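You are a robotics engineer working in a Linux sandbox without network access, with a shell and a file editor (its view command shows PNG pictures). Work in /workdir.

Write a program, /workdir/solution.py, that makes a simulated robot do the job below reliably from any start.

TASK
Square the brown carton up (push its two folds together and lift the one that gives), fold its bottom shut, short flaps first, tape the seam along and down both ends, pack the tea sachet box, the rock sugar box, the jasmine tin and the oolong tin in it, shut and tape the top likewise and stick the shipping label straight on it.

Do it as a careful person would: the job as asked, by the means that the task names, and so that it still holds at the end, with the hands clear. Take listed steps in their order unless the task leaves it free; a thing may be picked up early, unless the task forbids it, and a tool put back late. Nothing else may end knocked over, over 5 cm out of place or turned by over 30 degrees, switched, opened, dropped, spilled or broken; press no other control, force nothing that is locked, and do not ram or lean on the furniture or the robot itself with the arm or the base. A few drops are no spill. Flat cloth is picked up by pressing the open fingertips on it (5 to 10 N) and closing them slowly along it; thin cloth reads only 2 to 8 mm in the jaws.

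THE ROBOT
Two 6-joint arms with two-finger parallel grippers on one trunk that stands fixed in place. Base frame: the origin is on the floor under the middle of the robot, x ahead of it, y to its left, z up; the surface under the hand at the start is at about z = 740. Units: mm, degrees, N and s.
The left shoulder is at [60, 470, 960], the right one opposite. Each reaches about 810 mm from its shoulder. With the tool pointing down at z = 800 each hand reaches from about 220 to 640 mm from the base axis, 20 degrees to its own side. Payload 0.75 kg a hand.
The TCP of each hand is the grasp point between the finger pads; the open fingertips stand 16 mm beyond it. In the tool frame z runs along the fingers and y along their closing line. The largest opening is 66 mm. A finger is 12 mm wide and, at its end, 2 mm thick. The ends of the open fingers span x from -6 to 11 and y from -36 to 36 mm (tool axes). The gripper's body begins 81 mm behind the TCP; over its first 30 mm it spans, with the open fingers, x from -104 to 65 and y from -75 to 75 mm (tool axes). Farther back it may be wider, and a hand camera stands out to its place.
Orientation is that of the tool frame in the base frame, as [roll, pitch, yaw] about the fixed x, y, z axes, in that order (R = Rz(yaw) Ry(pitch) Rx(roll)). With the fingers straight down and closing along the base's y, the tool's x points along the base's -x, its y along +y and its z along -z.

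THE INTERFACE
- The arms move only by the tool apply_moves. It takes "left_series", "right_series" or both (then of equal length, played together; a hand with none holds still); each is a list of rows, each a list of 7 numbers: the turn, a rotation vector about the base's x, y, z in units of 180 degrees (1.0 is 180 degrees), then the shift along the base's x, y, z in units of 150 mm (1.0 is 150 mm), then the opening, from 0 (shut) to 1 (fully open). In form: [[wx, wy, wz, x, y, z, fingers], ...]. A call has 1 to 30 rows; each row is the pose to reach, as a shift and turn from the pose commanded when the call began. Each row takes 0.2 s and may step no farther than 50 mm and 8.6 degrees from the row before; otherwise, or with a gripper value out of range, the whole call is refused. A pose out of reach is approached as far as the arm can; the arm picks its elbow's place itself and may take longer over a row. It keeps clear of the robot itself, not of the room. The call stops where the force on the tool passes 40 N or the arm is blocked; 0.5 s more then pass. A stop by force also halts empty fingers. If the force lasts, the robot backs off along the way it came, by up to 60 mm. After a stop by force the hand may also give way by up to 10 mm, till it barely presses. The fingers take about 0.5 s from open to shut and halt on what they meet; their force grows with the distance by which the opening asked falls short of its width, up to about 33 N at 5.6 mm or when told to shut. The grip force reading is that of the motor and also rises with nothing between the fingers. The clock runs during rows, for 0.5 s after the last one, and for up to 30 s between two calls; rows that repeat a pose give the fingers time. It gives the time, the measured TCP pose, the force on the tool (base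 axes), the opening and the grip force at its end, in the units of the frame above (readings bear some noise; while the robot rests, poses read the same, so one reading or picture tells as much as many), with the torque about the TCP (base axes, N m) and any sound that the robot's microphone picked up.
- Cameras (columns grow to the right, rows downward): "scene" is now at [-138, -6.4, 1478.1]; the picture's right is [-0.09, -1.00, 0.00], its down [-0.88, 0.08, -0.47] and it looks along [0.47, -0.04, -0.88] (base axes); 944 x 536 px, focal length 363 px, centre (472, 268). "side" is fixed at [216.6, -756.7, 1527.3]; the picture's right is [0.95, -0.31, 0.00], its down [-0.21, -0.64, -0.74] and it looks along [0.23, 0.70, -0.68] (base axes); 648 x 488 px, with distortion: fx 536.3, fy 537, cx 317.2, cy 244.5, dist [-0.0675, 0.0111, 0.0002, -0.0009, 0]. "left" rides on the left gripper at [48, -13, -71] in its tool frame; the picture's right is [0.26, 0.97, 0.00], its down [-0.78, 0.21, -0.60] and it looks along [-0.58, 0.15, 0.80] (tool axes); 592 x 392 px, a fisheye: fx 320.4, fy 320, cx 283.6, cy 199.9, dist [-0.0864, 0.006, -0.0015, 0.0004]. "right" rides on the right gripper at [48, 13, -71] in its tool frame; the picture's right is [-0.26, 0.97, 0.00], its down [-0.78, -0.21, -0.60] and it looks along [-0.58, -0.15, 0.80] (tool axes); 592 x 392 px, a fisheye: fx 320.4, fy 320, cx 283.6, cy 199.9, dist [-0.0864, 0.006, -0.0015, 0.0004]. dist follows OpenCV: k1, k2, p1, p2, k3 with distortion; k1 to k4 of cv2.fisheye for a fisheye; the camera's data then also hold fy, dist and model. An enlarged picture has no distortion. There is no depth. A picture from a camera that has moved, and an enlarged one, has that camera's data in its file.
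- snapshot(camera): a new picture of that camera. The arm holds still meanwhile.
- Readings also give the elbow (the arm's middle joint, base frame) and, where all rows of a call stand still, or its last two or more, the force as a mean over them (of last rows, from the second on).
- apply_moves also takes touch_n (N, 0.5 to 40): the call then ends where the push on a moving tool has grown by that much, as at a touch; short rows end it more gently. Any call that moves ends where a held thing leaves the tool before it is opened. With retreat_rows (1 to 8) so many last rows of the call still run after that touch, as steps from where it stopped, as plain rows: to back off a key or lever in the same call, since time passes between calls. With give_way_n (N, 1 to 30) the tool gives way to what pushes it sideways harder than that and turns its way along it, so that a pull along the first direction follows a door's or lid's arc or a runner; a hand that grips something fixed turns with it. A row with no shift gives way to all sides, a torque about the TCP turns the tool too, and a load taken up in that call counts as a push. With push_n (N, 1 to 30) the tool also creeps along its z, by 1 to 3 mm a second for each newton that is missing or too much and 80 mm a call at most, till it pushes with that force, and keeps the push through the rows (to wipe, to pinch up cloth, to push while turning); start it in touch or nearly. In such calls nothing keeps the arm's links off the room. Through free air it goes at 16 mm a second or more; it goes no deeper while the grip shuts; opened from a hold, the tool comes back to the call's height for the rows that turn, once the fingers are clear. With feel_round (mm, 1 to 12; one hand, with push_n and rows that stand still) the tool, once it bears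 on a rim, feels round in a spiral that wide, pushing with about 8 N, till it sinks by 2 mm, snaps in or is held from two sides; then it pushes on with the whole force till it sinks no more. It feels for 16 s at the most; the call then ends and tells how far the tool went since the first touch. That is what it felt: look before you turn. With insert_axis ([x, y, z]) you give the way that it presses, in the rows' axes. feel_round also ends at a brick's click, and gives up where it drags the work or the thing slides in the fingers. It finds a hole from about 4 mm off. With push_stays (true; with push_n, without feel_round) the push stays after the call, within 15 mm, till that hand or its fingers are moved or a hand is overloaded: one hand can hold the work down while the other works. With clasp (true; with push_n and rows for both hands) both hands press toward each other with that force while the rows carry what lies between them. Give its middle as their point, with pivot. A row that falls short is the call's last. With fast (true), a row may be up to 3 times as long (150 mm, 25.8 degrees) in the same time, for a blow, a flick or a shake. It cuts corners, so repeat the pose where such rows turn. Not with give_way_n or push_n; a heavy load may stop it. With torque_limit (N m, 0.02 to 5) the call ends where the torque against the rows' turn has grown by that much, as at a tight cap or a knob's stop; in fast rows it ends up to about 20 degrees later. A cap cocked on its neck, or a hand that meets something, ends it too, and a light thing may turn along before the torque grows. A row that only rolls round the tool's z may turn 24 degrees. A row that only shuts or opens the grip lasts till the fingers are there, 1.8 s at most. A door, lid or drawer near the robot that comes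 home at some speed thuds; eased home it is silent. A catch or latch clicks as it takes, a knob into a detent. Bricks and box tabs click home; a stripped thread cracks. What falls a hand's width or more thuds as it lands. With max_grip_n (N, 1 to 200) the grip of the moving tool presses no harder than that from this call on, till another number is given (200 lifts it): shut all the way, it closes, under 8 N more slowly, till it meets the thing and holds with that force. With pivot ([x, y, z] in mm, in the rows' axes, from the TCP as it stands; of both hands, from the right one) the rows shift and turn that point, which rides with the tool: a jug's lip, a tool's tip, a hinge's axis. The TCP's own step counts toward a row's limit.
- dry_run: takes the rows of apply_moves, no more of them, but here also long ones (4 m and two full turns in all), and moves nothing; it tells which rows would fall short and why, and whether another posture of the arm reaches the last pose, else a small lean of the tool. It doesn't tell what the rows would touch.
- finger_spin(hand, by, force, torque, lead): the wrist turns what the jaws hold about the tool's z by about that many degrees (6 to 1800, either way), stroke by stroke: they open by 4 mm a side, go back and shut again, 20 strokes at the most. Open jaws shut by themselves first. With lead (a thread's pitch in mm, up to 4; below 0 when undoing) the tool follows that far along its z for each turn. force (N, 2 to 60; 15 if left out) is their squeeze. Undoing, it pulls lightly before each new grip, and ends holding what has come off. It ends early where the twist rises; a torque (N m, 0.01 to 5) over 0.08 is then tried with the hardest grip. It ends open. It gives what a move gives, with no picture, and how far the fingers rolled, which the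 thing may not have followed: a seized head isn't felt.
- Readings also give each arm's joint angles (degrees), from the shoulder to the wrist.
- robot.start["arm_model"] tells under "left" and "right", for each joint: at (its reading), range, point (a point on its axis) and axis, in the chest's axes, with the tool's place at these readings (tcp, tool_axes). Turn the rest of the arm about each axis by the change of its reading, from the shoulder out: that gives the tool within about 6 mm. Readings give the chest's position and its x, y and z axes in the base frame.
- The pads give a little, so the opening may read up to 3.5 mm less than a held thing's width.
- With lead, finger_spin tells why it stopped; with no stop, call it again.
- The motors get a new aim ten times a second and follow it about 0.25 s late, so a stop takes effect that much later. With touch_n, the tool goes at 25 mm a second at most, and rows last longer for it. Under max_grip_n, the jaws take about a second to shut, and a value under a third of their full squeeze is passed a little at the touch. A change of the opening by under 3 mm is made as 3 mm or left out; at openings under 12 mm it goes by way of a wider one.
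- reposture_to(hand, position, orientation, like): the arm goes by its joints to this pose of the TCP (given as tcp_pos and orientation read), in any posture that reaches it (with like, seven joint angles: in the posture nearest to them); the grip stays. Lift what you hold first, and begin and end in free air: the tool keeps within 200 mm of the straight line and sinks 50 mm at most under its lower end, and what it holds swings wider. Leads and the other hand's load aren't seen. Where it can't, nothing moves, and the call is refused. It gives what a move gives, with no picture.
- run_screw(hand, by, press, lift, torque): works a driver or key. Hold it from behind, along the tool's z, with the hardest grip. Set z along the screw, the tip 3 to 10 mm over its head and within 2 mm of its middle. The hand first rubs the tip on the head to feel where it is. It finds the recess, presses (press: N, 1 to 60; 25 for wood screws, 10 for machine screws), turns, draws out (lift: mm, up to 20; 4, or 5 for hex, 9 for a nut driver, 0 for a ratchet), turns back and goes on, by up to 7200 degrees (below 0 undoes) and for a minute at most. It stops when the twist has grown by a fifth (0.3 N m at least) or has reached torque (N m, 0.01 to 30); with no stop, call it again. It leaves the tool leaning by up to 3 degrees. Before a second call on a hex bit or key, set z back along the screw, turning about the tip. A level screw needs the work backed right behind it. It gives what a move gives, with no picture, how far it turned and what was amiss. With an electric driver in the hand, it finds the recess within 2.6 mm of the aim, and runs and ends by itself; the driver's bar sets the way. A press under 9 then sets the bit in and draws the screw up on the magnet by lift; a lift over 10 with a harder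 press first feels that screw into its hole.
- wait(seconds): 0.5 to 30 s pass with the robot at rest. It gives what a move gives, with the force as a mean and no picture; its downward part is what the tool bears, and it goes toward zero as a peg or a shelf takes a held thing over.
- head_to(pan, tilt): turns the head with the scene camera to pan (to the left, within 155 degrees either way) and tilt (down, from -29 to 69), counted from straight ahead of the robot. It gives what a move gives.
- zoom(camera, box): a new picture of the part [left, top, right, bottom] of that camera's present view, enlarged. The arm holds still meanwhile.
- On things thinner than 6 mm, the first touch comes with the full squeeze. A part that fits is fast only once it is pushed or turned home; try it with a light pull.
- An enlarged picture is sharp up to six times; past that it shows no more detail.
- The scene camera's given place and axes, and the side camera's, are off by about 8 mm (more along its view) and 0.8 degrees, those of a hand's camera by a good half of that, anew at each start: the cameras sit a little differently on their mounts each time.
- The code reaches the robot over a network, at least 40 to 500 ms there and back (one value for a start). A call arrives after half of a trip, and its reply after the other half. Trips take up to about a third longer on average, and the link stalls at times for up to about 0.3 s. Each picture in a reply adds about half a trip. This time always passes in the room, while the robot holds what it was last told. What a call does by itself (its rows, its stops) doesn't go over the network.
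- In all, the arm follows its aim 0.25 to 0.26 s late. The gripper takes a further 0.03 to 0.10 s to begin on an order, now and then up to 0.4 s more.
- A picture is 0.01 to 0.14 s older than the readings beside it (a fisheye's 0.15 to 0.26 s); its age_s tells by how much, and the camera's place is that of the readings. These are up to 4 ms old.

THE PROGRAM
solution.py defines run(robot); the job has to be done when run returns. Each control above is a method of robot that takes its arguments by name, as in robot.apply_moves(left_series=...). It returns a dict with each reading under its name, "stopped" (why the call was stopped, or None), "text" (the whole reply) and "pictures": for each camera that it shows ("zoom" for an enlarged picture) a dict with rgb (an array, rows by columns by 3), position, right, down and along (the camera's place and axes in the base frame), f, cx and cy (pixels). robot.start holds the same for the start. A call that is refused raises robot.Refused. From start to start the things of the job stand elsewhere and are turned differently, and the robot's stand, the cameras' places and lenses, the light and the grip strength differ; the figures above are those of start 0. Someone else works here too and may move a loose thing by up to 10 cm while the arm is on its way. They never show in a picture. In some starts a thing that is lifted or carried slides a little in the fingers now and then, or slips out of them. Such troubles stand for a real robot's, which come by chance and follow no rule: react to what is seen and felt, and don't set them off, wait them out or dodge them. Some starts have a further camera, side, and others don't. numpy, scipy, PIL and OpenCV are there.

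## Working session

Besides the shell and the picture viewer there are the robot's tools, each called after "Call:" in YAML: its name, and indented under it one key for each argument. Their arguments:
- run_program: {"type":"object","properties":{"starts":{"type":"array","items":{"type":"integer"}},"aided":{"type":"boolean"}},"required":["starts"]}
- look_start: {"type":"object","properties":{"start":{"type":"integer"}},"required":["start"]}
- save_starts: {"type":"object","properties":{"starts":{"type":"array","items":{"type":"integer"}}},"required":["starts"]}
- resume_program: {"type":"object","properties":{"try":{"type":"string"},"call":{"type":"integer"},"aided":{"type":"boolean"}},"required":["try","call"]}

Start 0 reads:
time_s: 0.0
left_tcp_pos: [376.7, 182.2, 998.1]
left_orientation: [179.5, -0.5, 180.0]
left_contact_force: [-0.3, 0.4, 0.7]
left_moment: [-0.04, -0.02, 0.01]
left_gripper_width: 65.9
left_gripper_force: 0.1
left_joint angles: [42.3, 14.5, 0.0, 82.8, 0.0, 83.5, 42.2]
left_elbow: [158.1, 381.0, 1236.0]
right_tcp_pos: [365.1, -204.6, 1021.6]
right_orientation: [-179.5, -0.5, -179.9]
right_contact_force: [0.2, 0.6, 0.0]
right_moment: [-0.02, 0.02, 0.0]
right_gripper_width: 65.9
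right_gripper_force: 0.2
right_joint angles: [41.0, 9.4, 0.0, 85.4, 0.0, 85.9, 40.9]
right_elbow: [140.9, -398.9, 1246.0]
chest position: [0.0, -0.1, 959.8]
chest axes: [[1.0, 0.0, 0.0], [0.0, 1.0, 0.0], [0.0, 0.0, 1.0]]
head pan, tilt: [-5.3, 62.0]
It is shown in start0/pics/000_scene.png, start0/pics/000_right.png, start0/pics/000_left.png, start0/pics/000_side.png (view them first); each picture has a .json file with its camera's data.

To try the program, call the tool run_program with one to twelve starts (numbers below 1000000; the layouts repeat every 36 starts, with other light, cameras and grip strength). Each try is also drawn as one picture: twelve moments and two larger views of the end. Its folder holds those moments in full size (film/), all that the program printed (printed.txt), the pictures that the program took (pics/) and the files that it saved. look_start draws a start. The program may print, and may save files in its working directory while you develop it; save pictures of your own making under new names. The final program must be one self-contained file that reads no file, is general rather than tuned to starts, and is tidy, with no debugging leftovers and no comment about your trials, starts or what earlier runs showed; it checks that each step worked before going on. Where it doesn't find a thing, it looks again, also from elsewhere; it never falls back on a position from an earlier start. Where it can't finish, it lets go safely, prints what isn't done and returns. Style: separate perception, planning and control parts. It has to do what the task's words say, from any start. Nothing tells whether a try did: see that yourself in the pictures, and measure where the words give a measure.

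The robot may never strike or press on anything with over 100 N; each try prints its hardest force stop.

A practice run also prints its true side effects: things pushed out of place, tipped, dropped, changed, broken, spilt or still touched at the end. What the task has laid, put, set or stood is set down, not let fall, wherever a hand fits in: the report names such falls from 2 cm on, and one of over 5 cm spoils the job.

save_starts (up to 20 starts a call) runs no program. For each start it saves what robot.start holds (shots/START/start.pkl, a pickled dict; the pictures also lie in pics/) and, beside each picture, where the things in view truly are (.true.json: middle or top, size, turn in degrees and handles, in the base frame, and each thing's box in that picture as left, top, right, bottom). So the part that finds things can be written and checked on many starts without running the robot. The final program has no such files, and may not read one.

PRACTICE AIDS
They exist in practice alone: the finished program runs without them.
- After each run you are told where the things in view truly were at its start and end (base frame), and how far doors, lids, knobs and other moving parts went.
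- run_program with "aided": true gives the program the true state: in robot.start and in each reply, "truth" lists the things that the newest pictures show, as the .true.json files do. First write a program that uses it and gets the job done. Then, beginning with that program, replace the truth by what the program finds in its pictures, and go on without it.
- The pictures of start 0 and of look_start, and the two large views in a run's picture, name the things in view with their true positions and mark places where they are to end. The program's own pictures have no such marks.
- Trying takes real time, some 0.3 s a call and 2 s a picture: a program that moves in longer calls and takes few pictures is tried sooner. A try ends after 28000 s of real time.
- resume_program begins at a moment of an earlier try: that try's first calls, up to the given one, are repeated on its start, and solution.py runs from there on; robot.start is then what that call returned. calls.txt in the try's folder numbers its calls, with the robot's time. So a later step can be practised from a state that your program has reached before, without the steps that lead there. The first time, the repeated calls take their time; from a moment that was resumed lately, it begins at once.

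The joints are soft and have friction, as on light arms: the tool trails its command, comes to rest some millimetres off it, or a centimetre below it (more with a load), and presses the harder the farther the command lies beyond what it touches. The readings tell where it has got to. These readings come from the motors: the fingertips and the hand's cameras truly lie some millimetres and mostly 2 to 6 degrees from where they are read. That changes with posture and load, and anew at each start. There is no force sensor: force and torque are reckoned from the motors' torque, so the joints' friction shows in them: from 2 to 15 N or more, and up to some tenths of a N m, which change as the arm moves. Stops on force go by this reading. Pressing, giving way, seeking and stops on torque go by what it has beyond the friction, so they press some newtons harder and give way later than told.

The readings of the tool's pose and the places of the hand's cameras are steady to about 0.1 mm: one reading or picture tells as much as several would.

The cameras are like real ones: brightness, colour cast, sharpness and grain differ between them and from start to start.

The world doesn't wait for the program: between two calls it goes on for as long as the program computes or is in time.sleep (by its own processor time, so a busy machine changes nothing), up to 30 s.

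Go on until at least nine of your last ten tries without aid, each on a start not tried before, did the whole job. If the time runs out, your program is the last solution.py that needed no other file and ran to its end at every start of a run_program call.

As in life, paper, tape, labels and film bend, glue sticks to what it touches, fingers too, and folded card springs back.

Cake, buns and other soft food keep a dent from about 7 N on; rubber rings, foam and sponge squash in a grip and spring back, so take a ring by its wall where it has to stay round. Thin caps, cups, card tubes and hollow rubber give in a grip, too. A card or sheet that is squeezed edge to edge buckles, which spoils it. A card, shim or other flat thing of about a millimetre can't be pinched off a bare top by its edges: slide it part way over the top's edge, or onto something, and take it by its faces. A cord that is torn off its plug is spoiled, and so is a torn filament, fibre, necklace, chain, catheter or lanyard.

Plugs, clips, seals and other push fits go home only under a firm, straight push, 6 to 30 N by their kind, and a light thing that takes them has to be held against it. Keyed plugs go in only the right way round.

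```bash
cd /workdir; ls -laR . | head -60; nproc; free -g; python3 -c "import sys, cv2, scipy, numpy; print(sys.version, cv2.__version__, scipy.__version__, numpy.__version__)"
```

```text
.:
total 16
drwxr-xr-x  4 agent agent 4096 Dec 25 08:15 .
drwxr-xr-x 22 root  root  4096 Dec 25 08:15 ..
drwxr-xr-x  2 agent agent 4096 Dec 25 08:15 pics
drwxr-xr-x  3 agent agent 4096 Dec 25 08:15 start0

./pics:
total 8
drwxr-xr-x 2 agent agent 4096 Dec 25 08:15 .
drwxr-xr-x 4 agent agent 4096 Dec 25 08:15 ..

./start0:
total 12
drwxr-xr-x 3 agent agent 4096 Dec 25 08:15 .
drwxr-xr-x 4 agent agent 4096 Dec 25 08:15 ..
drwxr-xr-x 2 agent agent 4096 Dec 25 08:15 pics

./start0/pics:
total 1676
drwxr-xr-x 2 agent agent   4096 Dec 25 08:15 .
drwxr-xr-x 3 agent agent   4096 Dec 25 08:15 ..
-rw-r--r-- 1 agent agent    272 Jan  1  1970 000_left.json
-rw-r--r-- 1 agent agent 292088 Jan  1  1970 000_left.png
-rw-r--r-- 1 agent agent    274 Jan  1  1970 000_right.json
-rw-r--r-- 1 agent agent 298538 Jan  1  1970 000_right.png
-rw-r--r-- 1 agent agent    193 Jan  1  1970 000_scene.json
-rw-r--r-- 1 agent agent 620324 Jan  1  1970 000_scene.png
-rw-r--r-- 1 agent agent    274 Jan  1  1970 000_side.json
-rw-r--r-- 1 agent agent 473805 Jan  1  1970 000_side.png
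2
               total        used        free      shared  buff/cache   available
Mem:               3           0           3           0           0           3
Swap:              0           0           0
3.13.15 (main, Aug  5 2026, 12:25:43) [GCC 15.3.0] 4.12.0 1.16.1 2.3.5
```

View /workdir/start0/pics/000_scene.png

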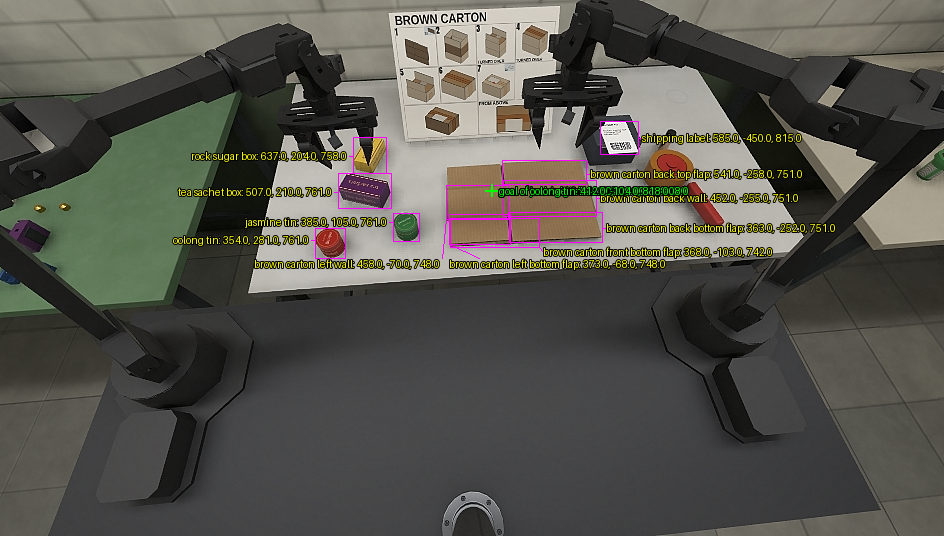

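View /workdir/start0/pics/000_side.png

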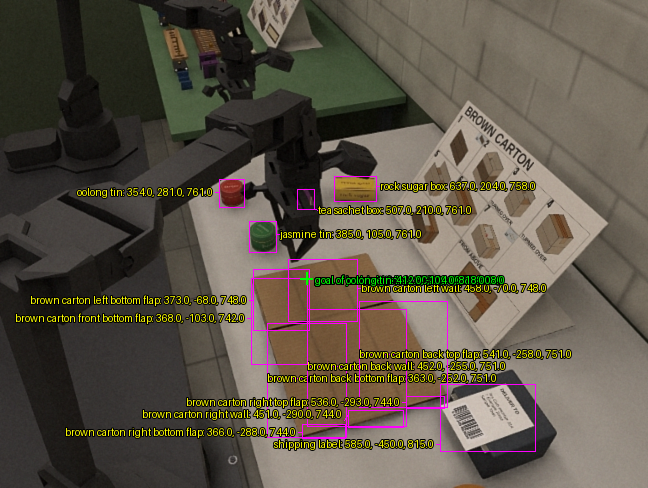

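View /workdir/start0/pics/000_left.png

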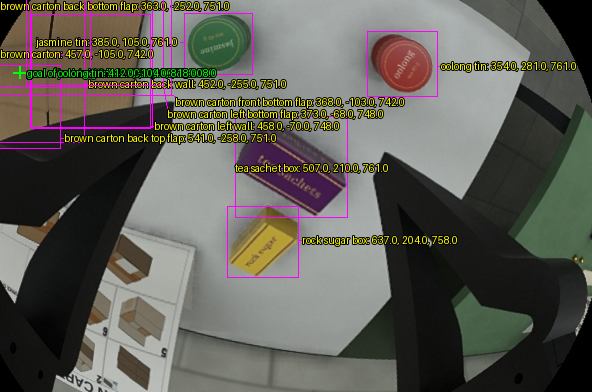

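View /workdir/start0/pics/000_right.png

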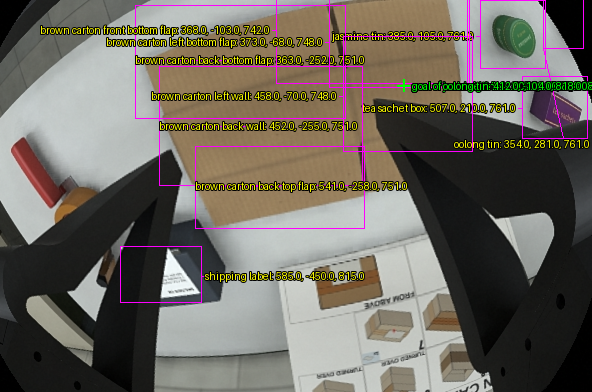

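Call:
save_starts:
  starts: [0,1,2,3,4,5,6,7,8,9,10,11,12,13,14,15,16,17,18,19]

```text
shots/0: start.pkl, pics/000_scene.true.json, pics/000_right.true.json, pics/000_left.true.json, pics/000_side.true.json
shots/1: start.pkl, pics/000_scene.true.json, pics/000_right.true.json, pics/000_left.true.json, pics/000_side.true.json
shots/2: start.pkl, pics/000_scene.true.json, pics/000_right.true.json, pics/000_left.true.json, pics/000_side.true.json
shots/3: start.pkl, pics/000_scene.true.json, pics/000_right.true.json, pics/000_left.true.json, pics/000_side.true.json
shots/4: start.pkl, pics/000_scene.true.json, pics/000_right.true.json, pics/000_left.true.json, pics/000_side.true.json
shots/5: start.pkl, pics/000_scene.true.json, pics/000_right.true.json, pics/000_left.true.json, pics/000_side.true.json
shots/6: start.pkl, pics/000_scene.true.json, pics/000_right.true.json, pics/000_left.true.json, pics/000_side.true.json
shots/7: start.pkl, pics/000_scene.true.json, pics/000_right.true.json, pics/000_left.true.json, pics/000_side.true.json
shots/8: start.pkl, pics/000_scene.true.json, pics/000_right.true.json, pics/000_left.true.json, pics/000_side.true.json
shots/9: start.pkl, pics/000_scene.true.json, pics/000_right.true.json, pics/000_left.true.json, pics/000_side.true.json
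shots/10: start.pkl, pics/000_scene.true.json, pics/000_right.true.json, pics/000_left.true.json, pics/000_side.true.json
shots/11: start.pkl, pics/000_scene.true.json, pics/000_right.true.json, pics/000_left.true.json, pics/000_side.true.json
shots/12: start.pkl, pics/000_scene.true.json, pics/000_right.true.json, pics/000_left.true.json, pics/000_side.true.json
shots/13: start.pkl, pics/000_scene.true.json, pics/000_right.true.json, pics/000_left.true.json, pics/000_side.true.json
shots/14: start.pkl, pics/000_scene.true.json, pics/000_right.true.json, pics/000_left.true.json, pics/000_side.true.json
shots/15: start.pkl, pics/000_scene.true.json, pics/000_right.true.json, pics/000_left.true.json, pics/000_side.true.json
shots/16: start.pkl, pics/000_scene.true.json, pics/000_right.true.json, pics/000_left.true.json, pics/000_side.true.json
shots/17: start.pkl, pics/000_scene.true.json, pics/000_right.true.json, pics/000_left.true.json, pics/000_side.true.json
shots/18: start.pkl, pics/000_scene.true.json, pics/000_right.true.json, pics/000_left.true.json, pics/000_side.true.json
shots/19: start.pkl, pics/000_scene.true.json, pics/000_right.true.json, pics/000_left.true.json, pics/000_side.true.json
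```

```bash
cd /workdir; cat start0/pics/*.json; echo; ls -R shots | head -50
```

```text
{"position": [329.9, 168.6, 1069.7], "right": [-0.2542, 0.9671, 0.0103], "down": [0.7805, 0.1988, 0.5926], "along": [0.5711, 0.1587, -0.8055], "f": 320.4, "cx": 283.6, "cy": 199.9, "fy": 320.0, "dist": [-0.0864, 0.006, -0.0015, 0.0004], "model": "fisheye", "age_s": 0.216}{"position": [317.9, -191.3, 1091.9], "right": [0.2559, 0.9666, -0.0099], "down": [0.7803, -0.2006, 0.5923], "along": [0.5706, -0.1593, -0.8056], "f": 320.4, "cx": 283.6, "cy": 199.9, "fy": 320.0, "dist": [-0.0864, 0.006, -0.0015, 0.0004], "model": "fisheye", "age_s": 0.21}{"position": [-138.0, -6.4, 1478.1], "right": [-0.0928, -0.9957, 0.0], "down": [-0.8788, 0.0819, -0.47], "along": [0.468, -0.0436, -0.8827], "f": 363.1, "cx": 472.0, "cy": 268.0, "age_s": 0.04}{"position": [216.6, -756.7, 1527.3], "right": [0.9496, -0.3135, 0.0], "down": [-0.2119, -0.6419, -0.737], "along": [0.231, 0.6998, -0.6759], "f": 536.3, "cx": 317.2, "cy": 244.5, "fy": 537.0, "dist": [-0.0675, 0.0111, 0.0002, -0.0009, 0], "model": "radial", "age_s": 0.035}
shots:
0
1
10
11
12
13
14
15
16
17
18
19
2
3
4
5
6
7
8
9

shots/0:
pics
start.pkl

shots/0/pics:
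000_left.json
000_left.png
000_left.true.json
000_right.json
000_right.png
000_right.true.json
000_scene.json
000_scene.png
000_scene.true.json
000_side.json
000_side.png
000_side.true.json

shots/1:
pics
start.pkl

shots/1/pics:
000_left.json
000_left.png
000_left.true.json
000_right.json
000_right.png
```

Call:
save_starts:
  starts: [20,21,22,23,24,25,26,27,28,29,30,31,32,33,34,35]

```text
shots/20: start.pkl, pics/000_scene.true.json, pics/000_right.true.json, pics/000_left.true.json, pics/000_side.true.json
shots/21: start.pkl, pics/000_scene.true.json, pics/000_right.true.json, pics/000_left.true.json, pics/000_side.true.json
shots/22: start.pkl, pics/000_scene.true.json, pics/000_right.true.json, pics/000_left.true.json, pics/000_side.true.json
shots/23: start.pkl, pics/000_scene.true.json, pics/000_right.true.json, pics/000_left.true.json, pics/000_side.true.json
shots/24: start.pkl, pics/000_scene.true.json, pics/000_right.true.json, pics/000_left.true.json, pics/000_side.true.json
shots/25: start.pkl, pics/000_scene.true.json, pics/000_right.true.json, pics/000_left.true.json, pics/000_side.true.json
shots/26: start.pkl, pics/000_scene.true.json, pics/000_right.true.json, pics/000_left.true.json, pics/000_side.true.json
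shots/27: start.pkl, pics/000_scene.true.json, pics/000_right.true.json, pics/000_left.true.json, pics/000_side.true.json
shots/28: start.pkl, pics/000_scene.true.json, pics/000_right.true.json, pics/000_left.true.json, pics/000_side.true.json
shots/29: start.pkl, pics/000_scene.true.json, pics/000_right.true.json, pics/000_left.true.json, pics/000_side.true.json
shots/30: start.pkl, pics/000_scene.true.json, pics/000_right.true.json, pics/000_left.true.json, pics/000_side.true.json
shots/31: start.pkl, pics/000_scene.true.json, pics/000_right.true.json, pics/000_left.true.json, pics/000_side.true.json
shots/32: start.pkl, pics/000_scene.true.json, pics/000_right.true.json, pics/000_left.true.json, pics/000_side.true.json
shots/33: start.pkl, pics/000_scene.true.json, pics/000_right.true.json, pics/000_left.true.json, pics/000_side.true.json
shots/34: start.pkl, pics/000_scene.true.json, pics/000_right.true.json, pics/000_left.true.json, pics/000_side.true.json
shots/35: start.pkl, pics/000_scene.true.json, pics/000_right.true.json, pics/000_left.true.json, pics/000_side.true.json
```

```bash
cd /workdir; cat shots/0/pics/000_scene.true.json; echo; cat shots/0/pics/000_side.true.json; python3 -c "
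import pickle
d=pickle.load(open('shots/0/start.pkl','rb'))
for k,v in d.items():
    if k=='pictures':
        for c,p in v.items(): print(c,{a:(b if a!='rgb' else b.shape) for a,b in p.items()})
    else: print(k,':',v)
"
```

```text
{"time_s": 0.0, "things": [{"name": "brown carton", "centre": [457.0, -105.0, 742.0], "size": [220.0, 101.0, 4.0], "yaw": -92.0, "tilt": 0, "foot_top_z": [740.0, 743.0]}, {"name": "tea sachet box", "centre": [507.0, 210.0, 761.0], "size": [110.0, 55.0, 42.0], "yaw": 70.0, "tilt": 0, "foot_top_z": [740.0, 782.0], "box": [338, 173, 391, 208]}, {"name": "brown carton inside", "top": [412.0, -104.0, 818.0], "size": [208.0, 138.0], "yaw": -92.0}, {"name": "rock sugar box", "centre": [637.0, 204.0, 758.0], "size": [95.0, 50.0, 36.0], "yaw": 159.0, "tilt": 0, "foot_top_z": [740.0, 776.0], "box": [353, 137, 386, 173]}, {"name": "jasmine tin", "centre": [385.0, 105.0, 761.0], "size": [55.0, 55.0, 42.0], "yaw": -63.0, "tilt": 0, "foot_top_z": [740.0, 782.0], "box": [393, 213, 419, 241]}, {"name": "oolong tin", "centre": [354.0, 281.0, 761.0], "size": [55.0, 55.0, 42.0], "yaw": 170.0, "tilt": 0, "foot_top_z": [740.0, 782.0], "box": [315, 228, 345, 258]}, {"name": "shipping label", "centre": [585.0, -450.0, 815.0], "size": [76.0, 114.0, 0.0], "yaw": -90.0, "tilt": 0, "foot_top_z": [814.0, 816.0], "box": [600, 121, 638, 154]}, {"name": "brown carton back bottom flap", "centre": [363.0, -252.0, 751.0], "handles": [[333.0, -287.0, 751.0]], "moves": "turns", "axis": [-0.03, -1.0, 0.0], "pivot": [402.0, -254.0, 751.0], "now": 0.0, "shut_open": [90.0, 0.0], "box": [509, 212, 602, 242]}, {"name": "brown carton back wall", "centre": [452.0, -255.0, 751.0], "moves": "turns", "axis": [-1.0, 0.03, 0.0], "pivot": [449.0, -365.0, 749.0], "now": 178.0, "shut_open":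 [90.0, 0.0], "box": [503, 180, 596, 216]}, {"name": "brown carton right bottom flap", "centre": [366.0, -288.0, 744.0], "handles": [[337.0, -263.0, 744.0]], "moves": "turns", "axis": [0.03, 1.0, -0.03], "pivot": [404.0, -289.0, 744.0], "now": -0.0, "shut_open": [90.0, 0.0]}, {"name": "brown carton front bottom flap", "centre": [368.0, -103.0, 742.0], "handles": [[339.0, -66.0, 742.0]], "moves": "turns", "axis": [0.03, 1.0, 0.0], "pivot": [406.0, -104.0, 742.0], "now": 0.0, "shut_open": [90.0, 0.0], "box": [450, 218, 539, 247]}, {"name": "brown carton right wall", "centre": [451.0, -290.0, 744.0], "moves": "turns", "axis": [-1.0, 0.03, 0.0], "pivot": [453.0, -215.0, 743.0], "now": 2.0, "shut_open": [90.0, 0.0]}, {"name": "brown carton left bottom flap", "centre": [373.0, -68.0, 748.0], "handles": [[342.0, -91.0, 749.0]], "moves": "turns", "axis": [-0.03, -1.0, 0.03], "pivot": [411.0, -69.0, 748.0], "now": 0.0, "shut_open": [90.0, 0.0], "box": [449, 214, 510, 244]}, {"name": "brown carton left wall", "centre": [458.0, -70.0, 748.0], "moves": "turns", "axis": [-1.0, 0.03, 0.0], "pivot": [456.0, -145.0, 749.0], "now": 2.0, "shut_open": [90.0, 0.0], "box": [446, 185, 508, 219]}, {"name": "brown carton back top flap", "centre": [541.0, -258.0, 751.0], "handles": [[571.0, -259.0, 751.0]], "moves": "turns", "axis": [0.03, 1.0, 0.0], "pivot": [503.0, -257.0, 751.0], "now": 0.0, "shut_open": [90.0, 0.0], "box": [502, 160, 586, 184]}, {"name": "brown carton right top flap", "centre": [536.0, -293.0, 744.0], "handles": [[566.0, -294.0, 744.0]], "moves": "turns", "axis": [-0.03, -1.0, 0.03], "pivot": [498.0, -292.0, 744.0], "now": -0.0, "shut_open": [90.0, 0.0]}]}
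{"time_s": 0.0, "things": [{"name": "brown carton", "centre": [457.0, -105.0, 742.0], "size": [220.0, 101.0, 4.0], "yaw": -92.0, "tilt": 0, "foot_top_z": [740.0, 743.0]}, {"name": "tea sachet box", "centre": [507.0, 210.0, 761.0], "size": [110.0, 55.0, 42.0], "yaw": 70.0, "tilt": 0, "foot_top_z": [740.0, 782.0], "box": [297, 189, 314, 209]}, {"name": "brown carton inside", "top": [412.0, -104.0, 818.0], "size": [208.0, 138.0], "yaw": -92.0}, {"name": "rock sugar box", "centre": [637.0, 204.0, 758.0], "size": [95.0, 50.0, 36.0], "yaw": 159.0, "tilt": 0, "foot_top_z": [740.0, 776.0], "box": [334, 176, 376, 201]}, {"name": "jasmine tin", "centre": [385.0, 105.0, 761.0], "size": [55.0, 55.0, 42.0], "yaw": -63.0, "tilt": 0, "foot_top_z": [740.0, 782.0], "box": [249, 221, 276, 252]}, {"name": "oolong tin", "centre": [354.0, 281.0, 761.0], "size": [55.0, 55.0, 42.0], "yaw": 170.0, "tilt": 0, "foot_top_z": [740.0, 782.0], "box": [219, 179, 244, 207]}, {"name": "shipping label", "centre": [585.0, -450.0, 815.0], "size": [76.0, 114.0, 0.0], "yaw": -90.0, "tilt": 0, "foot_top_z": [814.0, 816.0], "box": [440, 384, 535, 451]}, {"name": "brown carton back bottom flap", "centre": [363.0, -252.0, 751.0], "handles": [[333.0, -287.0, 751.0]], "moves": "turns", "axis": [-0.03, -1.0, 0.0], "pivot": [402.0, -254.0, 751.0], "now": 0.0, "shut_open": [90.0, 0.0], "box": [267, 323, 346, 437]}, {"name": "brown carton back wall", "centre": [452.0, -255.0, 751.0], "moves": "turns", "axis": [-1.0, 0.03, 0.0], "pivot": [449.0, -365.0, 749.0], "now": 178.0, "shut_open": [90.0, 0.0], "box": [307, 309, 406, 426]}, {"name": "brown carton right bottom flap", "centre": [366.0, -288.0, 744.0], "handles": [[337.0, -263.0, 744.0]], "moves": "turns", "axis": [0.03, 1.0, -0.03], "pivot": [404.0, -289.0, 744.0],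 "now": -0.0, "shut_open": [90.0, 0.0], "box": [302, 424, 345, 438]}, {"name": "brown carton front bottom flap", "centre": [368.0, -103.0, 742.0], "handles": [[339.0, -66.0, 742.0]], "moves": "turns", "axis": [0.03, 1.0, 0.0], "pivot": [406.0, -104.0, 742.0], "now": 0.0, "shut_open": [90.0, 0.0], "box": [251, 278, 307, 364]}, {"name": "brown carton right wall", "centre": [451.0, -290.0, 744.0], "moves": "turns", "axis": [-1.0, 0.03, 0.0], "pivot": [453.0, -215.0, 743.0], "now": 2.0, "shut_open": [90.0, 0.0], "box": [348, 410, 403, 427]}, {"name": "brown carton left bottom flap", "centre": [373.0, -68.0, 748.0], "handles": [[342.0, -91.0, 749.0]], "moves": "turns", "axis": [-0.03, -1.0, 0.03], "pivot": [411.0, -69.0, 748.0], "now": 0.0, "shut_open": [90.0, 0.0], "box": [253, 269, 309, 330]}, {"name": "brown carton left wall", "centre": [458.0, -70.0, 748.0], "moves": "turns", "axis": [-1.0, 0.03, 0.0], "pivot": [456.0, -145.0, 749.0], "now": 2.0, "shut_open": [90.0, 0.0], "box": [288, 259, 357, 321]}, {"name": "brown carton back top flap", "centre": [541.0, -258.0, 751.0], "handles": [[571.0, -259.0, 751.0]], "moves": "turns", "axis": [0.03, 1.0, 0.0], "pivot": [503.0, -257.0, 751.0], "now": 0.0, "shut_open": [90.0, 0.0], "box": [359, 301, 447, 407]}, {"name": "brown carton right top flap", "centre": [536.0, -293.0, 744.0], "handles": [[566.0, -294.0, 744.0]], "moves": "turns", "axis": [-0.03, -1.0, 0.03], "pivot": [498.0, -292.0, 744.0], "now": -0.0, "shut_open": [90.0, 0.0], "box": [406, 396, 444, 408]}]}stopped : None
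text : time_s: 0.0
left_tcp_pos: [376.7, 182.2, 998.1]
left_orientation: [179.5, -0.5, 180.0]
left_contact_force: [-0.3, 0.4, 0.7]
left_moment: [-0.04, -0.02, 0.01]
left_gripper_width: 65.9
left_gripper_force: 0.1
left_joint angles: [42.3, 14.5, 0.0, 82.8, 0.0, 83.5, 42.2]
left_elbow: [158.1, 381.0, 1236.0]
right_tcp_pos: [365.1, -204.6, 1021.6]
right_orientation: [-179.5, -0.5, -179.9]
right_contact_force: [0.2, 0.6, 0.0]
right_moment: [-0.02, 0.02, 0.0]
right_gripper_width: 65.9
right_gripper_force: 0.2
right_joint angles: [41.0, 9.4, 0.0, 85.4, 0.0, 85.9, 40.9]
right_elbow: [140.9, -398.9, 1246.0]
chest position: [0.0, -0.1, 959.8]
chest axes: [[1.0, 0.0, 0.0], [0.0, 1.0, 0.0], [0.0, 0.0, 1.0]]
head pan, tilt: [-5.3, 62.0]
time_s : 0.0
left_tcp_pos : [376.7, 182.2, 998.1]
left_orientation : [179.5, -0.5, 180.0]
left_contact_force : [-0.3, 0.4, 0.7]
left_moment : [-0.04, -0.02, 0.01]
left_gripper_width : 65.9
left_gripper_force : 0.1
left_joint angles : [42.3, 14.5, 0.0, 82.8, 0.0, 83.5, 42.2]
left_elbow : [158.1, 381.0, 1236.0]
right_tcp_pos : [365.1, -204.6, 1021.6]
right_orientation : [-179.5, -0.5, -179.9]
right_contact_force : [0.2, 0.6, 0.0]
right_moment : [-0.02, 0.02, 0.0]
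right_gripper_width : 65.9
right_gripper_force : 0.2
right_joint angles : [41.0, 9.4, 0.0, 85.4, 0.0, 85.9, 40.9]
right_elbow : [140.9, -398.9, 1246.0]
chest position : [0.0, -0.1, 959.8]
chest axes : [[1.0, 0.0, 0.0], [0.0, 1.0, 0.0], [0.0, 0.0, 1.0]]
head pan, tilt : [-5.3, 62.0]
scene {'position': array([-138. ,   -6.4, 1478.1]), 'right': array([-0.0928, -0.9957,  0.    ]), 'down': array([-0.8788,  0.0819, -0.47  ]), 'along': array([ 0.468 , -0.0436, -0.8827]), 'f': 363.1, 'cx': 472.0, 'cy': 268.0, 'age_s': 0.04, 'rgb': (536, 944, 3)}
right {'position': array([ 317.9, -191.3, 1091.9]), 'right': array([ 0.2559,  0.9666, -0.0099]), 'down': array([ 0.7803, -0.2006,  0.5923]), 'along': array([ 0.5706, -0.1593, -0.8056]), 'f': 320.4, 'cx': 283.6, 'cy': 199.9, 'fy': 320.0, 'dist': array([-0.0864,  0.006 , -0.0015,  0.0004]), 'model': 'fisheye', 'age_s': 0.21, 'rgb': (392, 592, 3)}
left {'position': array([ 329.9,  168.6, 1069.7]), 'right': array([-0.2542,  0.9671,  0.0103]), 'down': array([0.7805, 0.1988, 0.5926]), 'along': array([ 0.5711,  0.1587, -0.8055]), 'f': 320.4, 'cx': 283.6, 'cy': 199.9, 'fy': 320.0, 'dist': array([-0.0864,  0.006 , -0.0015,  0.0004]), 'model': 'fisheye', 'age_s': 0.216, 'rgb': (392, 592, 3)}
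side {'position': array([ 216.6, -756.7, 1527.3]), 'right': array([ 0.9496, -0.3135,  0.    ]), 'down': array([-0.2119, -0.6419, -0.737 ]), 'along': array([ 0.231 ,  0.6998, -0.6759]), 'f': 536.3, 'cx': 317.2, 'cy': 244.5, 'fy': 537.0, 'dist': array([-0.0675,  0.0111,  0.0002, -0.0009,  0.    ]), 'model': 'radial', 'age_s': 0.035, 'rgb': (488, 648, 3)}
arm_model : {'left': {'at': [42.26, 14.49, 0.0, 82.75, -0.01, 83.48, 42.2], 'range': [[-175.0, 175.0], [-104.0, 70.0], [0.0, 0.0], [2.0, 178.0], [-175.0, 175.0], [-105.0, 126.0], [-175.0, 175.0]], 'point': [[60.0, 470.0, -48.1], [60.0, 470.0, 0.0], [60.0, 470.0, 0.0], [158.2, 380.7, 275.6], [305.1, 247.3, 250.3], [378.5, 180.6, 237.7], [377.5, 181.5, 133.0]], 'axis': [[0.0, 0.0, -1.0], [0.6725, 0.7401, 0.0], [0.0, 0.0, 0.0], [0.6725, 0.7401, 0.0], [-0.7342, 0.6671, 0.1261], [0.6725, 0.7401, 0.0002], [0.0092, -0.0086, 0.9999]], 'slides': [False, False, False, False, False, False, False], 'tcp': [376.7, 182.3, 38.0], 'tool_axes': [[-1.0, 0.0003, 0.0084], [0.0004, 1.0, 0.0086], [-0.0084, 0.0086, -0.9999]]}, 'right': {'at': [41.04, 9.39, 0.0, 85.37, 0.0, 85.94, 40.9], 'range': [[-175.0, 175.0], [-104.0, 70.0], [0.0, 0.0], [2.0, 178.0], [-175.0, 175.0], [-105.0, 126.0], [-175.0, 175.0]], 'point': [[60.0, -470.0, -48.0], [60.0, -470.0, 0.0], [60.0, -470.0, 0.0], [141.2, -399.3, 286.3], [291.6, -268.4, 269.7], [366.7, -203.0, 261.4], [365.8, -203.8, 156.6]], 'axis': [[0.0, 0.0, 1.0], [-0.6566, 0.7543, 0.0], [0.0, 0.0, 0.0], [-0.6566, 0.7543, 0.0], [0.7517, 0.6543, -0.083], [-0.6566, 0.7543, -0.0001], [-0.0092, -0.0081, -0.9999]], 'slides': [False, False, False, False, False, False, False], 'tcp': [365.0, -204.6, 61.6], 'tool_axes': [[-1.0, -0.0016, 0.0084], [-0.0016, 1.0, -0.0081], [-0.0084, -0.0081, -0.9999]]}}
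```

View /workdir/shots/0/pics/000_scene.png

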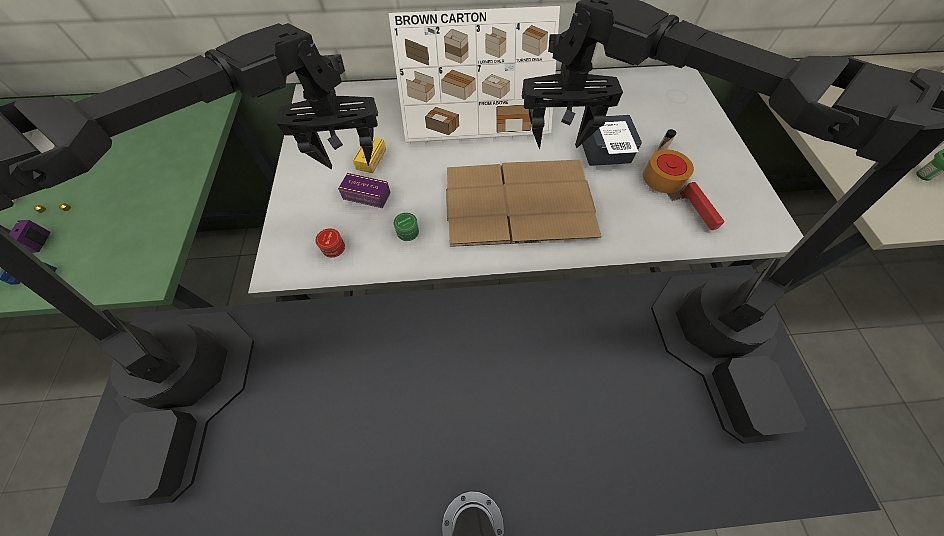

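```bash
cd /workdir; cat > solution.py << 'EOF'
import numpy as np, cv2
def run(robot):
    def z(cam, box, name):
        r = robot.zoom(camera=cam, box=box)
        p = r['pictures']['zoom']
        print(name, {k:(v if k!='rgb' else v.shape) for k,v in p.items()})
        cv2.imwrite(name+'.png', p['rgb'][...,::-1])
    z('scene',[380,0,570,145],'card')
    z('scene',[570,100,740,240],'tools')
    z('scene',[435,150,610,255],'carton')
    z('side',[390,90,620,350],'card_side')
    z('side',[420,370,580,488],'label_side')
    z('side',[230,240,460,450],'carton_side')
    print(dir(robot))
    r = robot.head_to(pan=-20, tilt=45)
    print(r['text'], r['pictures'].keys())
    r = robot.apply_moves(left_series=[[0,0,0,0,0,0.1,1]])
    print(r['text'], r['pictures'].keys())
    print(r.keys())
    r = robot.dry_run(left_series=[[0,0,0,0,0,0.1,1]])
    print(r)
    r = robot.snapshot(camera='scene')
    print(r['text'], r['pictures'].keys())
EOF
python3 - << 'EOF'
import json,glob
for s in range(36):
    d=json.load(open(f'/workdir/shots/{s}/pics/000_scene.true.json'))
    t={x['name']:x for x in d['things']}
    import os
    out=[f"{s:2d}", 'side' if os.path.exists(f'/workdir/shots/{s}/pics/000_side.png') else '    ']
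    for n,x in t.items():
        if 'wall' in n or 'flap' in n: continue
        out.append(f"{n[:9]}:{[int(v) for v in x.get('centre',x.get('top'))]} {[int(v) for v in x['size']]} {x['yaw']:.0f}")
    print(' | '.join(out))
EOF
```

```text
 0 | side | brown car:[457, -105, 742] [220, 101, 4] -92 | tea sache:[507, 210, 761] [110, 55, 42] 70 | brown car:[412, -104, 818] [208, 138] -92 | rock suga:[637, 204, 758] [95, 50, 36] 159 | jasmine t:[385, 105, 761] [55, 55, 42] -63 | oolong ti:[354, 281, 761] [55, 55, 42] 170 | shipping :[585, -450, 815] [76, 114, 0] -90
 1 | side | tea sache:[382, 298, 761] [110, 55, 42] -78 | brown car:[451, -28, 818] [208, 138] -99 | rock suga:[451, 140, 758] [95, 50, 36] 25 | jasmine t:[330, 136, 761] [55, 55, 42] -40 | oolong ti:[567, 283, 761] [55, 55, 42] -58 | shipping :[607, -365, 815] [76, 114, 0] -92
 2 | side | brown car:[279, -59, 742] [220, 101, 4] -69 | tea sache:[480, 49, 761] [110, 55, 42] -122 | brown car:[237, -75, 818] [208, 138] -69 | rock suga:[542, -88, 758] [95, 50, 36] 2 | jasmine t:[501, 194, 761] [55, 55, 42] 99 | oolong ti:[365, 197, 761] [55, 55, 42] 12 | shipping :[482, -483, 815] [76, 114, 0] -97 | label fee:[508, -487, 777] [120, 118, 75] -97
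 3 | side | brown car:[384, 23, 742] [220, 101, 4] -109 | tea sache:[399, 291, 761] [110, 55, 42] 100 | brown car:[342, 38, 818] [208, 138] -109 | rock suga:[520, 213, 758] [95, 50, 36] -178 | jasmine t:[311, 281, 761] [55, 55, 42] 99 | oolong ti:[509, 311, 761] [55, 55, 42] 68 | shipping :[448, -278, 815] [76, 114, 0] -106
 4 | side | brown car:[360, 25, 742] [220, 101, 4] -89 | tea sache:[623, 143, 761] [110, 55, 42] -83 | brown car:[316, 24, 818] [208, 138] -89 | rock suga:[571, 311, 758] [95, 50, 36] 105 | jasmine t:[484, 193, 761] [55, 55, 42] 46 | oolong ti:[406, 300, 761] [55, 55, 42] -106 | shipping :[635, -334, 815] [76, 114, 0] -75
 5 | side | brown car:[380, 45, 742] [220, 101, 4] -90 | tea sache:[346, 427, 761] [110, 55, 42] 17 | brown car:[335, 45, 818] [208, 138] -90 | rock suga:[562, 319, 758] [95, 50, 36] -14 | jasmine t:[309, 283, 761] [55, 55, 42] -109 | oolong ti:[415, 312, 761] [55, 55, 42] -56 | shipping :[535, -300, 815] [76, 114, 0] -90
 6 | side | brown car:[348, -47, 742] [220, 101, 4] 16 | tea sache:[321, 210, 761] [110, 55, 42] 5 | brown car:[360, -90, 818] [208, 138] 16 | rock suga:[332, 321, 758] [95, 50, 36] 31 | jasmine t:[370, 457, 761] [55, 55, 42] 113 | oolong ti:[467, 441, 761] [55, 55, 42] -136 | shipping :[568, -291, 815] [76, 114, 0] -86
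 7 | side | tea sache:[557, 168, 761] [110, 55, 42] 93 | brown car:[335, -5, 818] [208, 138] -90 | rock suga:[588, -75, 758] [95, 50, 36] 78 | jasmine t:[383, 215, 761] [55, 55, 42] 167 | oolong ti:[598, 291, 761] [55, 55, 42] -2 | shipping :[535, -350, 815] [76, 114, 0] -90
 8 | side | brown car:[357, -56, 742] [220, 101, 4] -80 | tea sache:[413, 154, 761] [110, 55, 42] -75 | brown car:[313, -64, 818] [208, 138] -80 | rock suga:[558, 341, 758] [95, 50, 36] 72 | jasmine t:[437, 304, 761] [55, 55, 42] 81 | oolong ti:[544, 98, 761] [55, 55, 42] -128 | shipping :[559, -382, 815] [76, 114, 0] -85 | label fee:[585, -379, 777] [120, 118, 75] -85
 9 | side | brown car:[325, -9, 742] [220, 101, 4] -89 | tea sache:[561, 299, 761] [110, 55, 42] -81 | brown car:[280, -10, 818] [208, 138] -89 | rock suga:[580, 55, 758] [95, 50, 36] -127 | jasmine t:[373, 185, 761] [55, 55, 42] -26 | oolong ti:[334, 305, 761] [55, 55, 42] 37 | shipping :[437, -340, 815] [76, 114, 0] -88 | label fee:[463, -339, 777] [120, 118, 75] -88
10 | side | brown car:[408, -20, 742] [220, 101, 4] -77 | tea sache:[370, 255, 761] [110, 55, 42] 176 | brown car:[365, -30, 818] [208, 138] -77 | rock suga:[500, 242, 758] [95, 50, 36] 88 | jasmine t:[287, 141, 761] [55, 55, 42] -172 | oolong ti:[574, 105, 761] [55, 55, 42] 2 | shipping :[640, -342, 815] [76, 114, 0] -107
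11 | side | brown car:[380, 95, 742] [220, 101, 4] -90 | tea sache:[389, 343, 761] [110, 55, 42] 67 | brown car:[335, 95, 818] [208, 138] -90 | rock suga:[549, 137, 758] [95, 50, 36] -98 | jasmine t:[456, 461, 761] [55, 55, 42] -125 | oolong ti:[347, 469, 761] [55, 55, 42] 81 | shipping :[535, -250, 815] [76, 114, 0] -90
12 | side | brown car:[445, 119, 742] [220, 101, 4] -83 | tea sache:[510, 335, 761] [110, 55, 42] -88 | brown car:[400, 114, 818] [208, 138] -83 | rock suga:[318, 355, 758] [95, 50, 36] 117 | jasmine t:[571, 468, 761] [55, 55, 42] 97 | oolong ti:[313, 244, 761] [55, 55, 42] -19 | shipping :[700, -229, 815] [76, 114, 0] -79
13 | side | tea sache:[483, 185, 761] [110, 55, 42] -68 | brown car:[401, -80, 818] [208, 138] -111 | rock suga:[613, 198, 758] [95, 50, 36] 89 | jasmine t:[385, 147, 761] [55, 55, 42] -169 | oolong ti:[349, 293, 761] [55, 55, 42] -144 | shipping :[571, -392, 815] [76, 114, 0] -88
14 | side | brown car:[468, -59, 742] [220, 101, 4] -96 | tea sache:[484, 163, 761] [110, 55, 42] -175 | brown car:[424, -54, 818] [208, 138] -96 | rock suga:[622, 177, 758] [95, 50, 36] 69 | jasmine t:[313, 100, 761] [55, 55, 42] -32 | oolong ti:[384, 345, 761] [55, 55, 42] 77 | shipping :[667, -346, 815] [76, 114, 0] -97
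15 | side | tea sache:[474, 162, 761] [110, 55, 42] -95 | brown car:[440, -49, 818] [208, 138] -99 | rock suga:[649, 109, 758] [95, 50, 36] -165 | jasmine t:[330, 143, 761] [55, 55, 42] -42 | oolong ti:[399, 297, 761] [55, 55, 42] -85 | shipping :[667, -355, 815] [76, 114, 0] -87
16 | side | brown car:[360, 23, 742] [220, 101, 4] -73 | tea sache:[547, 124, 761] [110, 55, 42] -87 | brown car:[317, 10, 818] [208, 138] -73 | rock suga:[593, 308, 758] [95, 50, 36] -31 | jasmine t:[587, 11, 761] [55, 55, 42] -100 | oolong ti:[374, 285, 761] [55, 55, 42] -137 | shipping :[610, -308, 815] [76, 114, 0] -89 | label fee:[636, -307, 777] [120, 118, 75] -89
17 | side | brown car:[418, -48, 742] [220, 101, 4] -89 | tea sache:[520, 297, 761] [110, 55, 42] 93 | brown car:[374, -48, 818] [208, 138] -89 | rock suga:[642, 208, 758] [95, 50, 36] 76 | jasmine t:[320, 190, 761] [55, 55, 42] 75 | oolong ti:[412, 216, 761] [55, 55, 42] 61 | shipping :[585, -350, 815] [76, 114, 0] -90
18 | side | brown car:[460, -33, 742] [220, 101, 4] -120 | tea sache:[436, 222, 761] [110, 55, 42] -99 | brown car:[421, -11, 818] [208, 138] -120 | rock suga:[314, 183, 758] [95, 50, 36] -89 | jasmine t:[307, 294, 761] [55, 55, 42] -13 | oolong ti:[344, 393, 761] [55, 55, 42] 145 | shipping :[512, -322, 815] [76, 114, 0] -77 | label fee:[537, -316, 777] [120, 118, 75] -77
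19 | side | brown car:[430, -5, 742] [220, 101, 4] -90 | tea sache:[473, 166, 761] [110, 55, 42] 151 | brown car:[385, -5, 818] [208, 138] -90 | rock suga:[635, 304, 758] [95, 50, 36] 29 | jasmine t:[598, 102, 761] [55, 55, 42] 95 | oolong ti:[390, 302, 761] [55, 55, 42] 158 | shipping :[585, -350, 815] [76, 114, 0] -90 | label fee:[611, -350, 777] [120, 118, 75] -90
20 | side | brown car:[302, -28, 742] [220, 101, 4] -74 | tea sache:[465, 134, 761] [110, 55, 42] -54 | brown car:[259, -41, 818] [208, 138] -74 | rock suga:[545, 352, 758] [95, 50, 36] -154 | jasmine t:[339, 161, 761] [55, 55, 42] -119 | oolong ti:[312, 315, 761] [55, 55, 42] 103 | shipping :[539, -332, 815] [76, 114, 0] -94 | label fee:[565, -334, 777] [120, 118, 75] -94
21 | side | tea sache:[569, 299, 761] [110, 55, 42] -128 | brown car:[462, 28, 818] [208, 138] -110 | rock suga:[678, 236, 758] [95, 50, 36] -75 | jasmine t:[384, 192, 761] [55, 55, 42] -130 | oolong ti:[404, 360, 761] [55, 55, 42] -65 | shipping :[716, -330, 815] [76, 114, 0] -61
22 | side | brown car:[400, 128, 742] [220, 101, 4] -87 | tea sache:[471, 497, 761] [110, 55, 42] 12 | brown car:[355, 126, 818] [208, 138] -87 | rock suga:[344, 314, 758] [95, 50, 36] 93 | jasmine t:[594, 100, 761] [55, 55, 42] -137 | oolong ti:[336, 518, 761] [55, 55, 42] -95 | shipping :[656, -204, 815] [76, 114, 0] -103
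23 | side | brown car:[423, 153, 742] [220, 101, 4] -71 | tea sache:[458, 451, 761] [110, 55, 42] 56 | brown car:[381, 139, 818] [208, 138] -71 | rock suga:[565, 326, 758] [95, 50, 36] -94 | jasmine t:[588, 226, 761] [55, 55, 42] 162 | oolong ti:[374, 328, 761] [55, 55, 42] -132 | shipping :[610, -208, 815] [76, 114, 0] -103
24 | side | brown car:[413, 4, 742] [220, 101, 4] -96 | tea sache:[408, 314, 761] [110, 55, 42] 111 | brown car:[368, 8, 818] [208, 138] -96 | rock suga:[542, 261, 758] [95, 50, 36] 125 | jasmine t:[405, 173, 761] [55, 55, 42] -109 | oolong ti:[296, 280, 761] [55, 55, 42] -56 | shipping :[476, -328, 815] [76, 114, 0] -106 | label fee:[501, -335, 777] [120, 118, 75] -106
25 | side | brown car:[430, 45, 742] [220, 101, 4] -90 | tea sache:[522, 194, 761] [110, 55, 42] 1 | brown car:[385, 45, 818] [208, 138] -90 | rock suga:[566, 326, 758] [95, 50, 36] 18 | jasmine t:[421, 231, 761] [55, 55, 42] 12 | oolong ti:[313, 358, 761] [55, 55, 42] -144 | shipping :[585, -300, 815] [76, 114, 0] -90
26 | side | brown car:[345, 80, 742] [220, 101, 4] -65 | tea sache:[445, 314, 761] [110, 55, 42] -71 | brown car:[304, 62, 818] [208, 138] -65 | rock suga:[531, 443, 758] [95, 50, 36] -151 | jasmine t:[317, 262, 761] [55, 55, 42] 91 | oolong ti:[326, 470, 761] [55, 55, 42] -143 | shipping :[585, -196, 815] [76, 114, 0] -84 | label fee:[610, -193, 777] [120, 118, 75] -84
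27 | side | brown car:[375, 35, 742] [220, 101, 4] -89 | tea sache:[420, 408, 761] [110, 55, 42] 91 | brown car:[330, 34, 818] [208, 138] -89 | rock suga:[558, 378, 758] [95, 50, 36] -176 | jasmine t:[532, 218, 761] [55, 55, 42] -118 | oolong ti:[421, 253, 761] [55, 55, 42] -61 | shipping :[642, -268, 815] [76, 114, 0] -106
28 | side | brown car:[435, -55, 742] [220, 101, 4] -80 | tea sache:[630, 288, 761] [110, 55, 42] -78 | brown car:[391, -63, 818] [208, 138] -80 | rock suga:[338, 300, 758] [95, 50, 36] -33 | jasmine t:[474, 121, 761] [55, 55, 42] 71 | oolong ti:[505, 265, 761] [55, 55, 42] -102 | shipping :[683, -345, 815] [76, 114, 0] -112
29 | side | brown car:[444, -129, 742] [220, 101, 4] -96 | tea sache:[389, 87, 761] [110, 55, 42] -146 | brown car:[399, -125, 818] [208, 138] -96 | rock suga:[553, 164, 758] [95, 50, 36] 23 | jasmine t:[444, 252, 761] [55, 55, 42] 171 | oolong ti:[328, 307, 761] [55, 55, 42] 132 | shipping :[711, -436, 815] [76, 114, 0] -80
30 | side | brown car:[332, -75, 742] [220, 101, 4] -111 | tea sache:[244, 352, 761] [110, 55, 42] 1 | brown car:[291, -60, 818] [208, 138] -111 | rock suga:[391, 357, 758] [95, 50, 36] 131 | jasmine t:[380, 185, 761] [55, 55, 42] -141 | oolong ti:[282, 141, 761] [55, 55, 42] 137 | shipping :[484, -384, 815] [76, 114, 0] -73 | leaflet:[628, -62, 873] [420, 193, 265] -100
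31 | side | brown car:[386, -51, 742] [220, 101, 4] -97 | tea sache:[402, 186, 761] [110, 55, 42] 145 | brown car:[342, -46, 818] [208, 138] -97 | rock suga:[474, 331, 758] [95, 50, 36] 97 | jasmine t:[388, 337, 761] [55, 55, 42] 116 | oolong ti:[539, 159, 761] [55, 55, 42] 124 | shipping :[653, -323, 815] [76, 114, 0] -103 | red tape :[429, -392, 769] [307, 125, 58] -9
32 | side | brown car:[384, -48, 742] [220, 101, 4] -92 | tea sache:[510, 301, 761] [110, 55, 42] 158 | brown car:[339, -47, 818] [208, 138] -92 | rock suga:[624, 149, 758] [95, 50, 36] 173 | jasmine t:[320, 149, 761] [55, 55, 42] 3 | oolong ti:[373, 311, 761] [55, 55, 42] 124 | shipping :[439, -376, 815] [76, 114, 0] -91 | label fee:[465, -376, 777] [120, 118, 75] -91
33 | side | brown car:[423, -108, 742] [220, 101, 4] -100 | tea sache:[456, 146, 761] [110, 55, 42] -81 | brown car:[379, -100, 818] [208, 138] -100 | rock suga:[537, 282, 758] [95, 50, 36] -84 | jasmine t:[436, 267, 761] [55, 55, 42] -180 | oolong ti:[362, 145, 761] [55, 55, 42] -46 | shipping :[667, -467, 815] [76, 114, 0] -99
34 | side | brown car:[437, -92, 742] [220, 101, 4] -65 | tea sache:[598, 114, 761] [110, 55, 42] 116 | brown car:[397, -111, 818] [208, 138] -65 | rock suga:[542, 265, 758] [95, 50, 36] 83 | jasmine t:[363, 166, 761] [55, 55, 42] -115 | oolong ti:[478, 107, 761] [55, 55, 42] 171 | shipping :[597, -367, 815] [76, 114, 0] -115
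35 | side | brown car:[336, 74, 742] [220, 101, 4] -109 | tea sache:[529, 123, 761] [110, 55, 42] -59 | brown car:[293, 88, 818] [208, 138] -109 | rock suga:[515, 330, 758] [95, 50, 36] -100 | jasmine t:[296, 281, 761] [55, 55, 42] -36 | oolong ti:[374, 459, 761] [55, 55, 42] 113 | shipping :[555, -220, 815] [76, 114, 0] -105 | leaflet:[746, 211, 873] [420, 193, 265] -91
```

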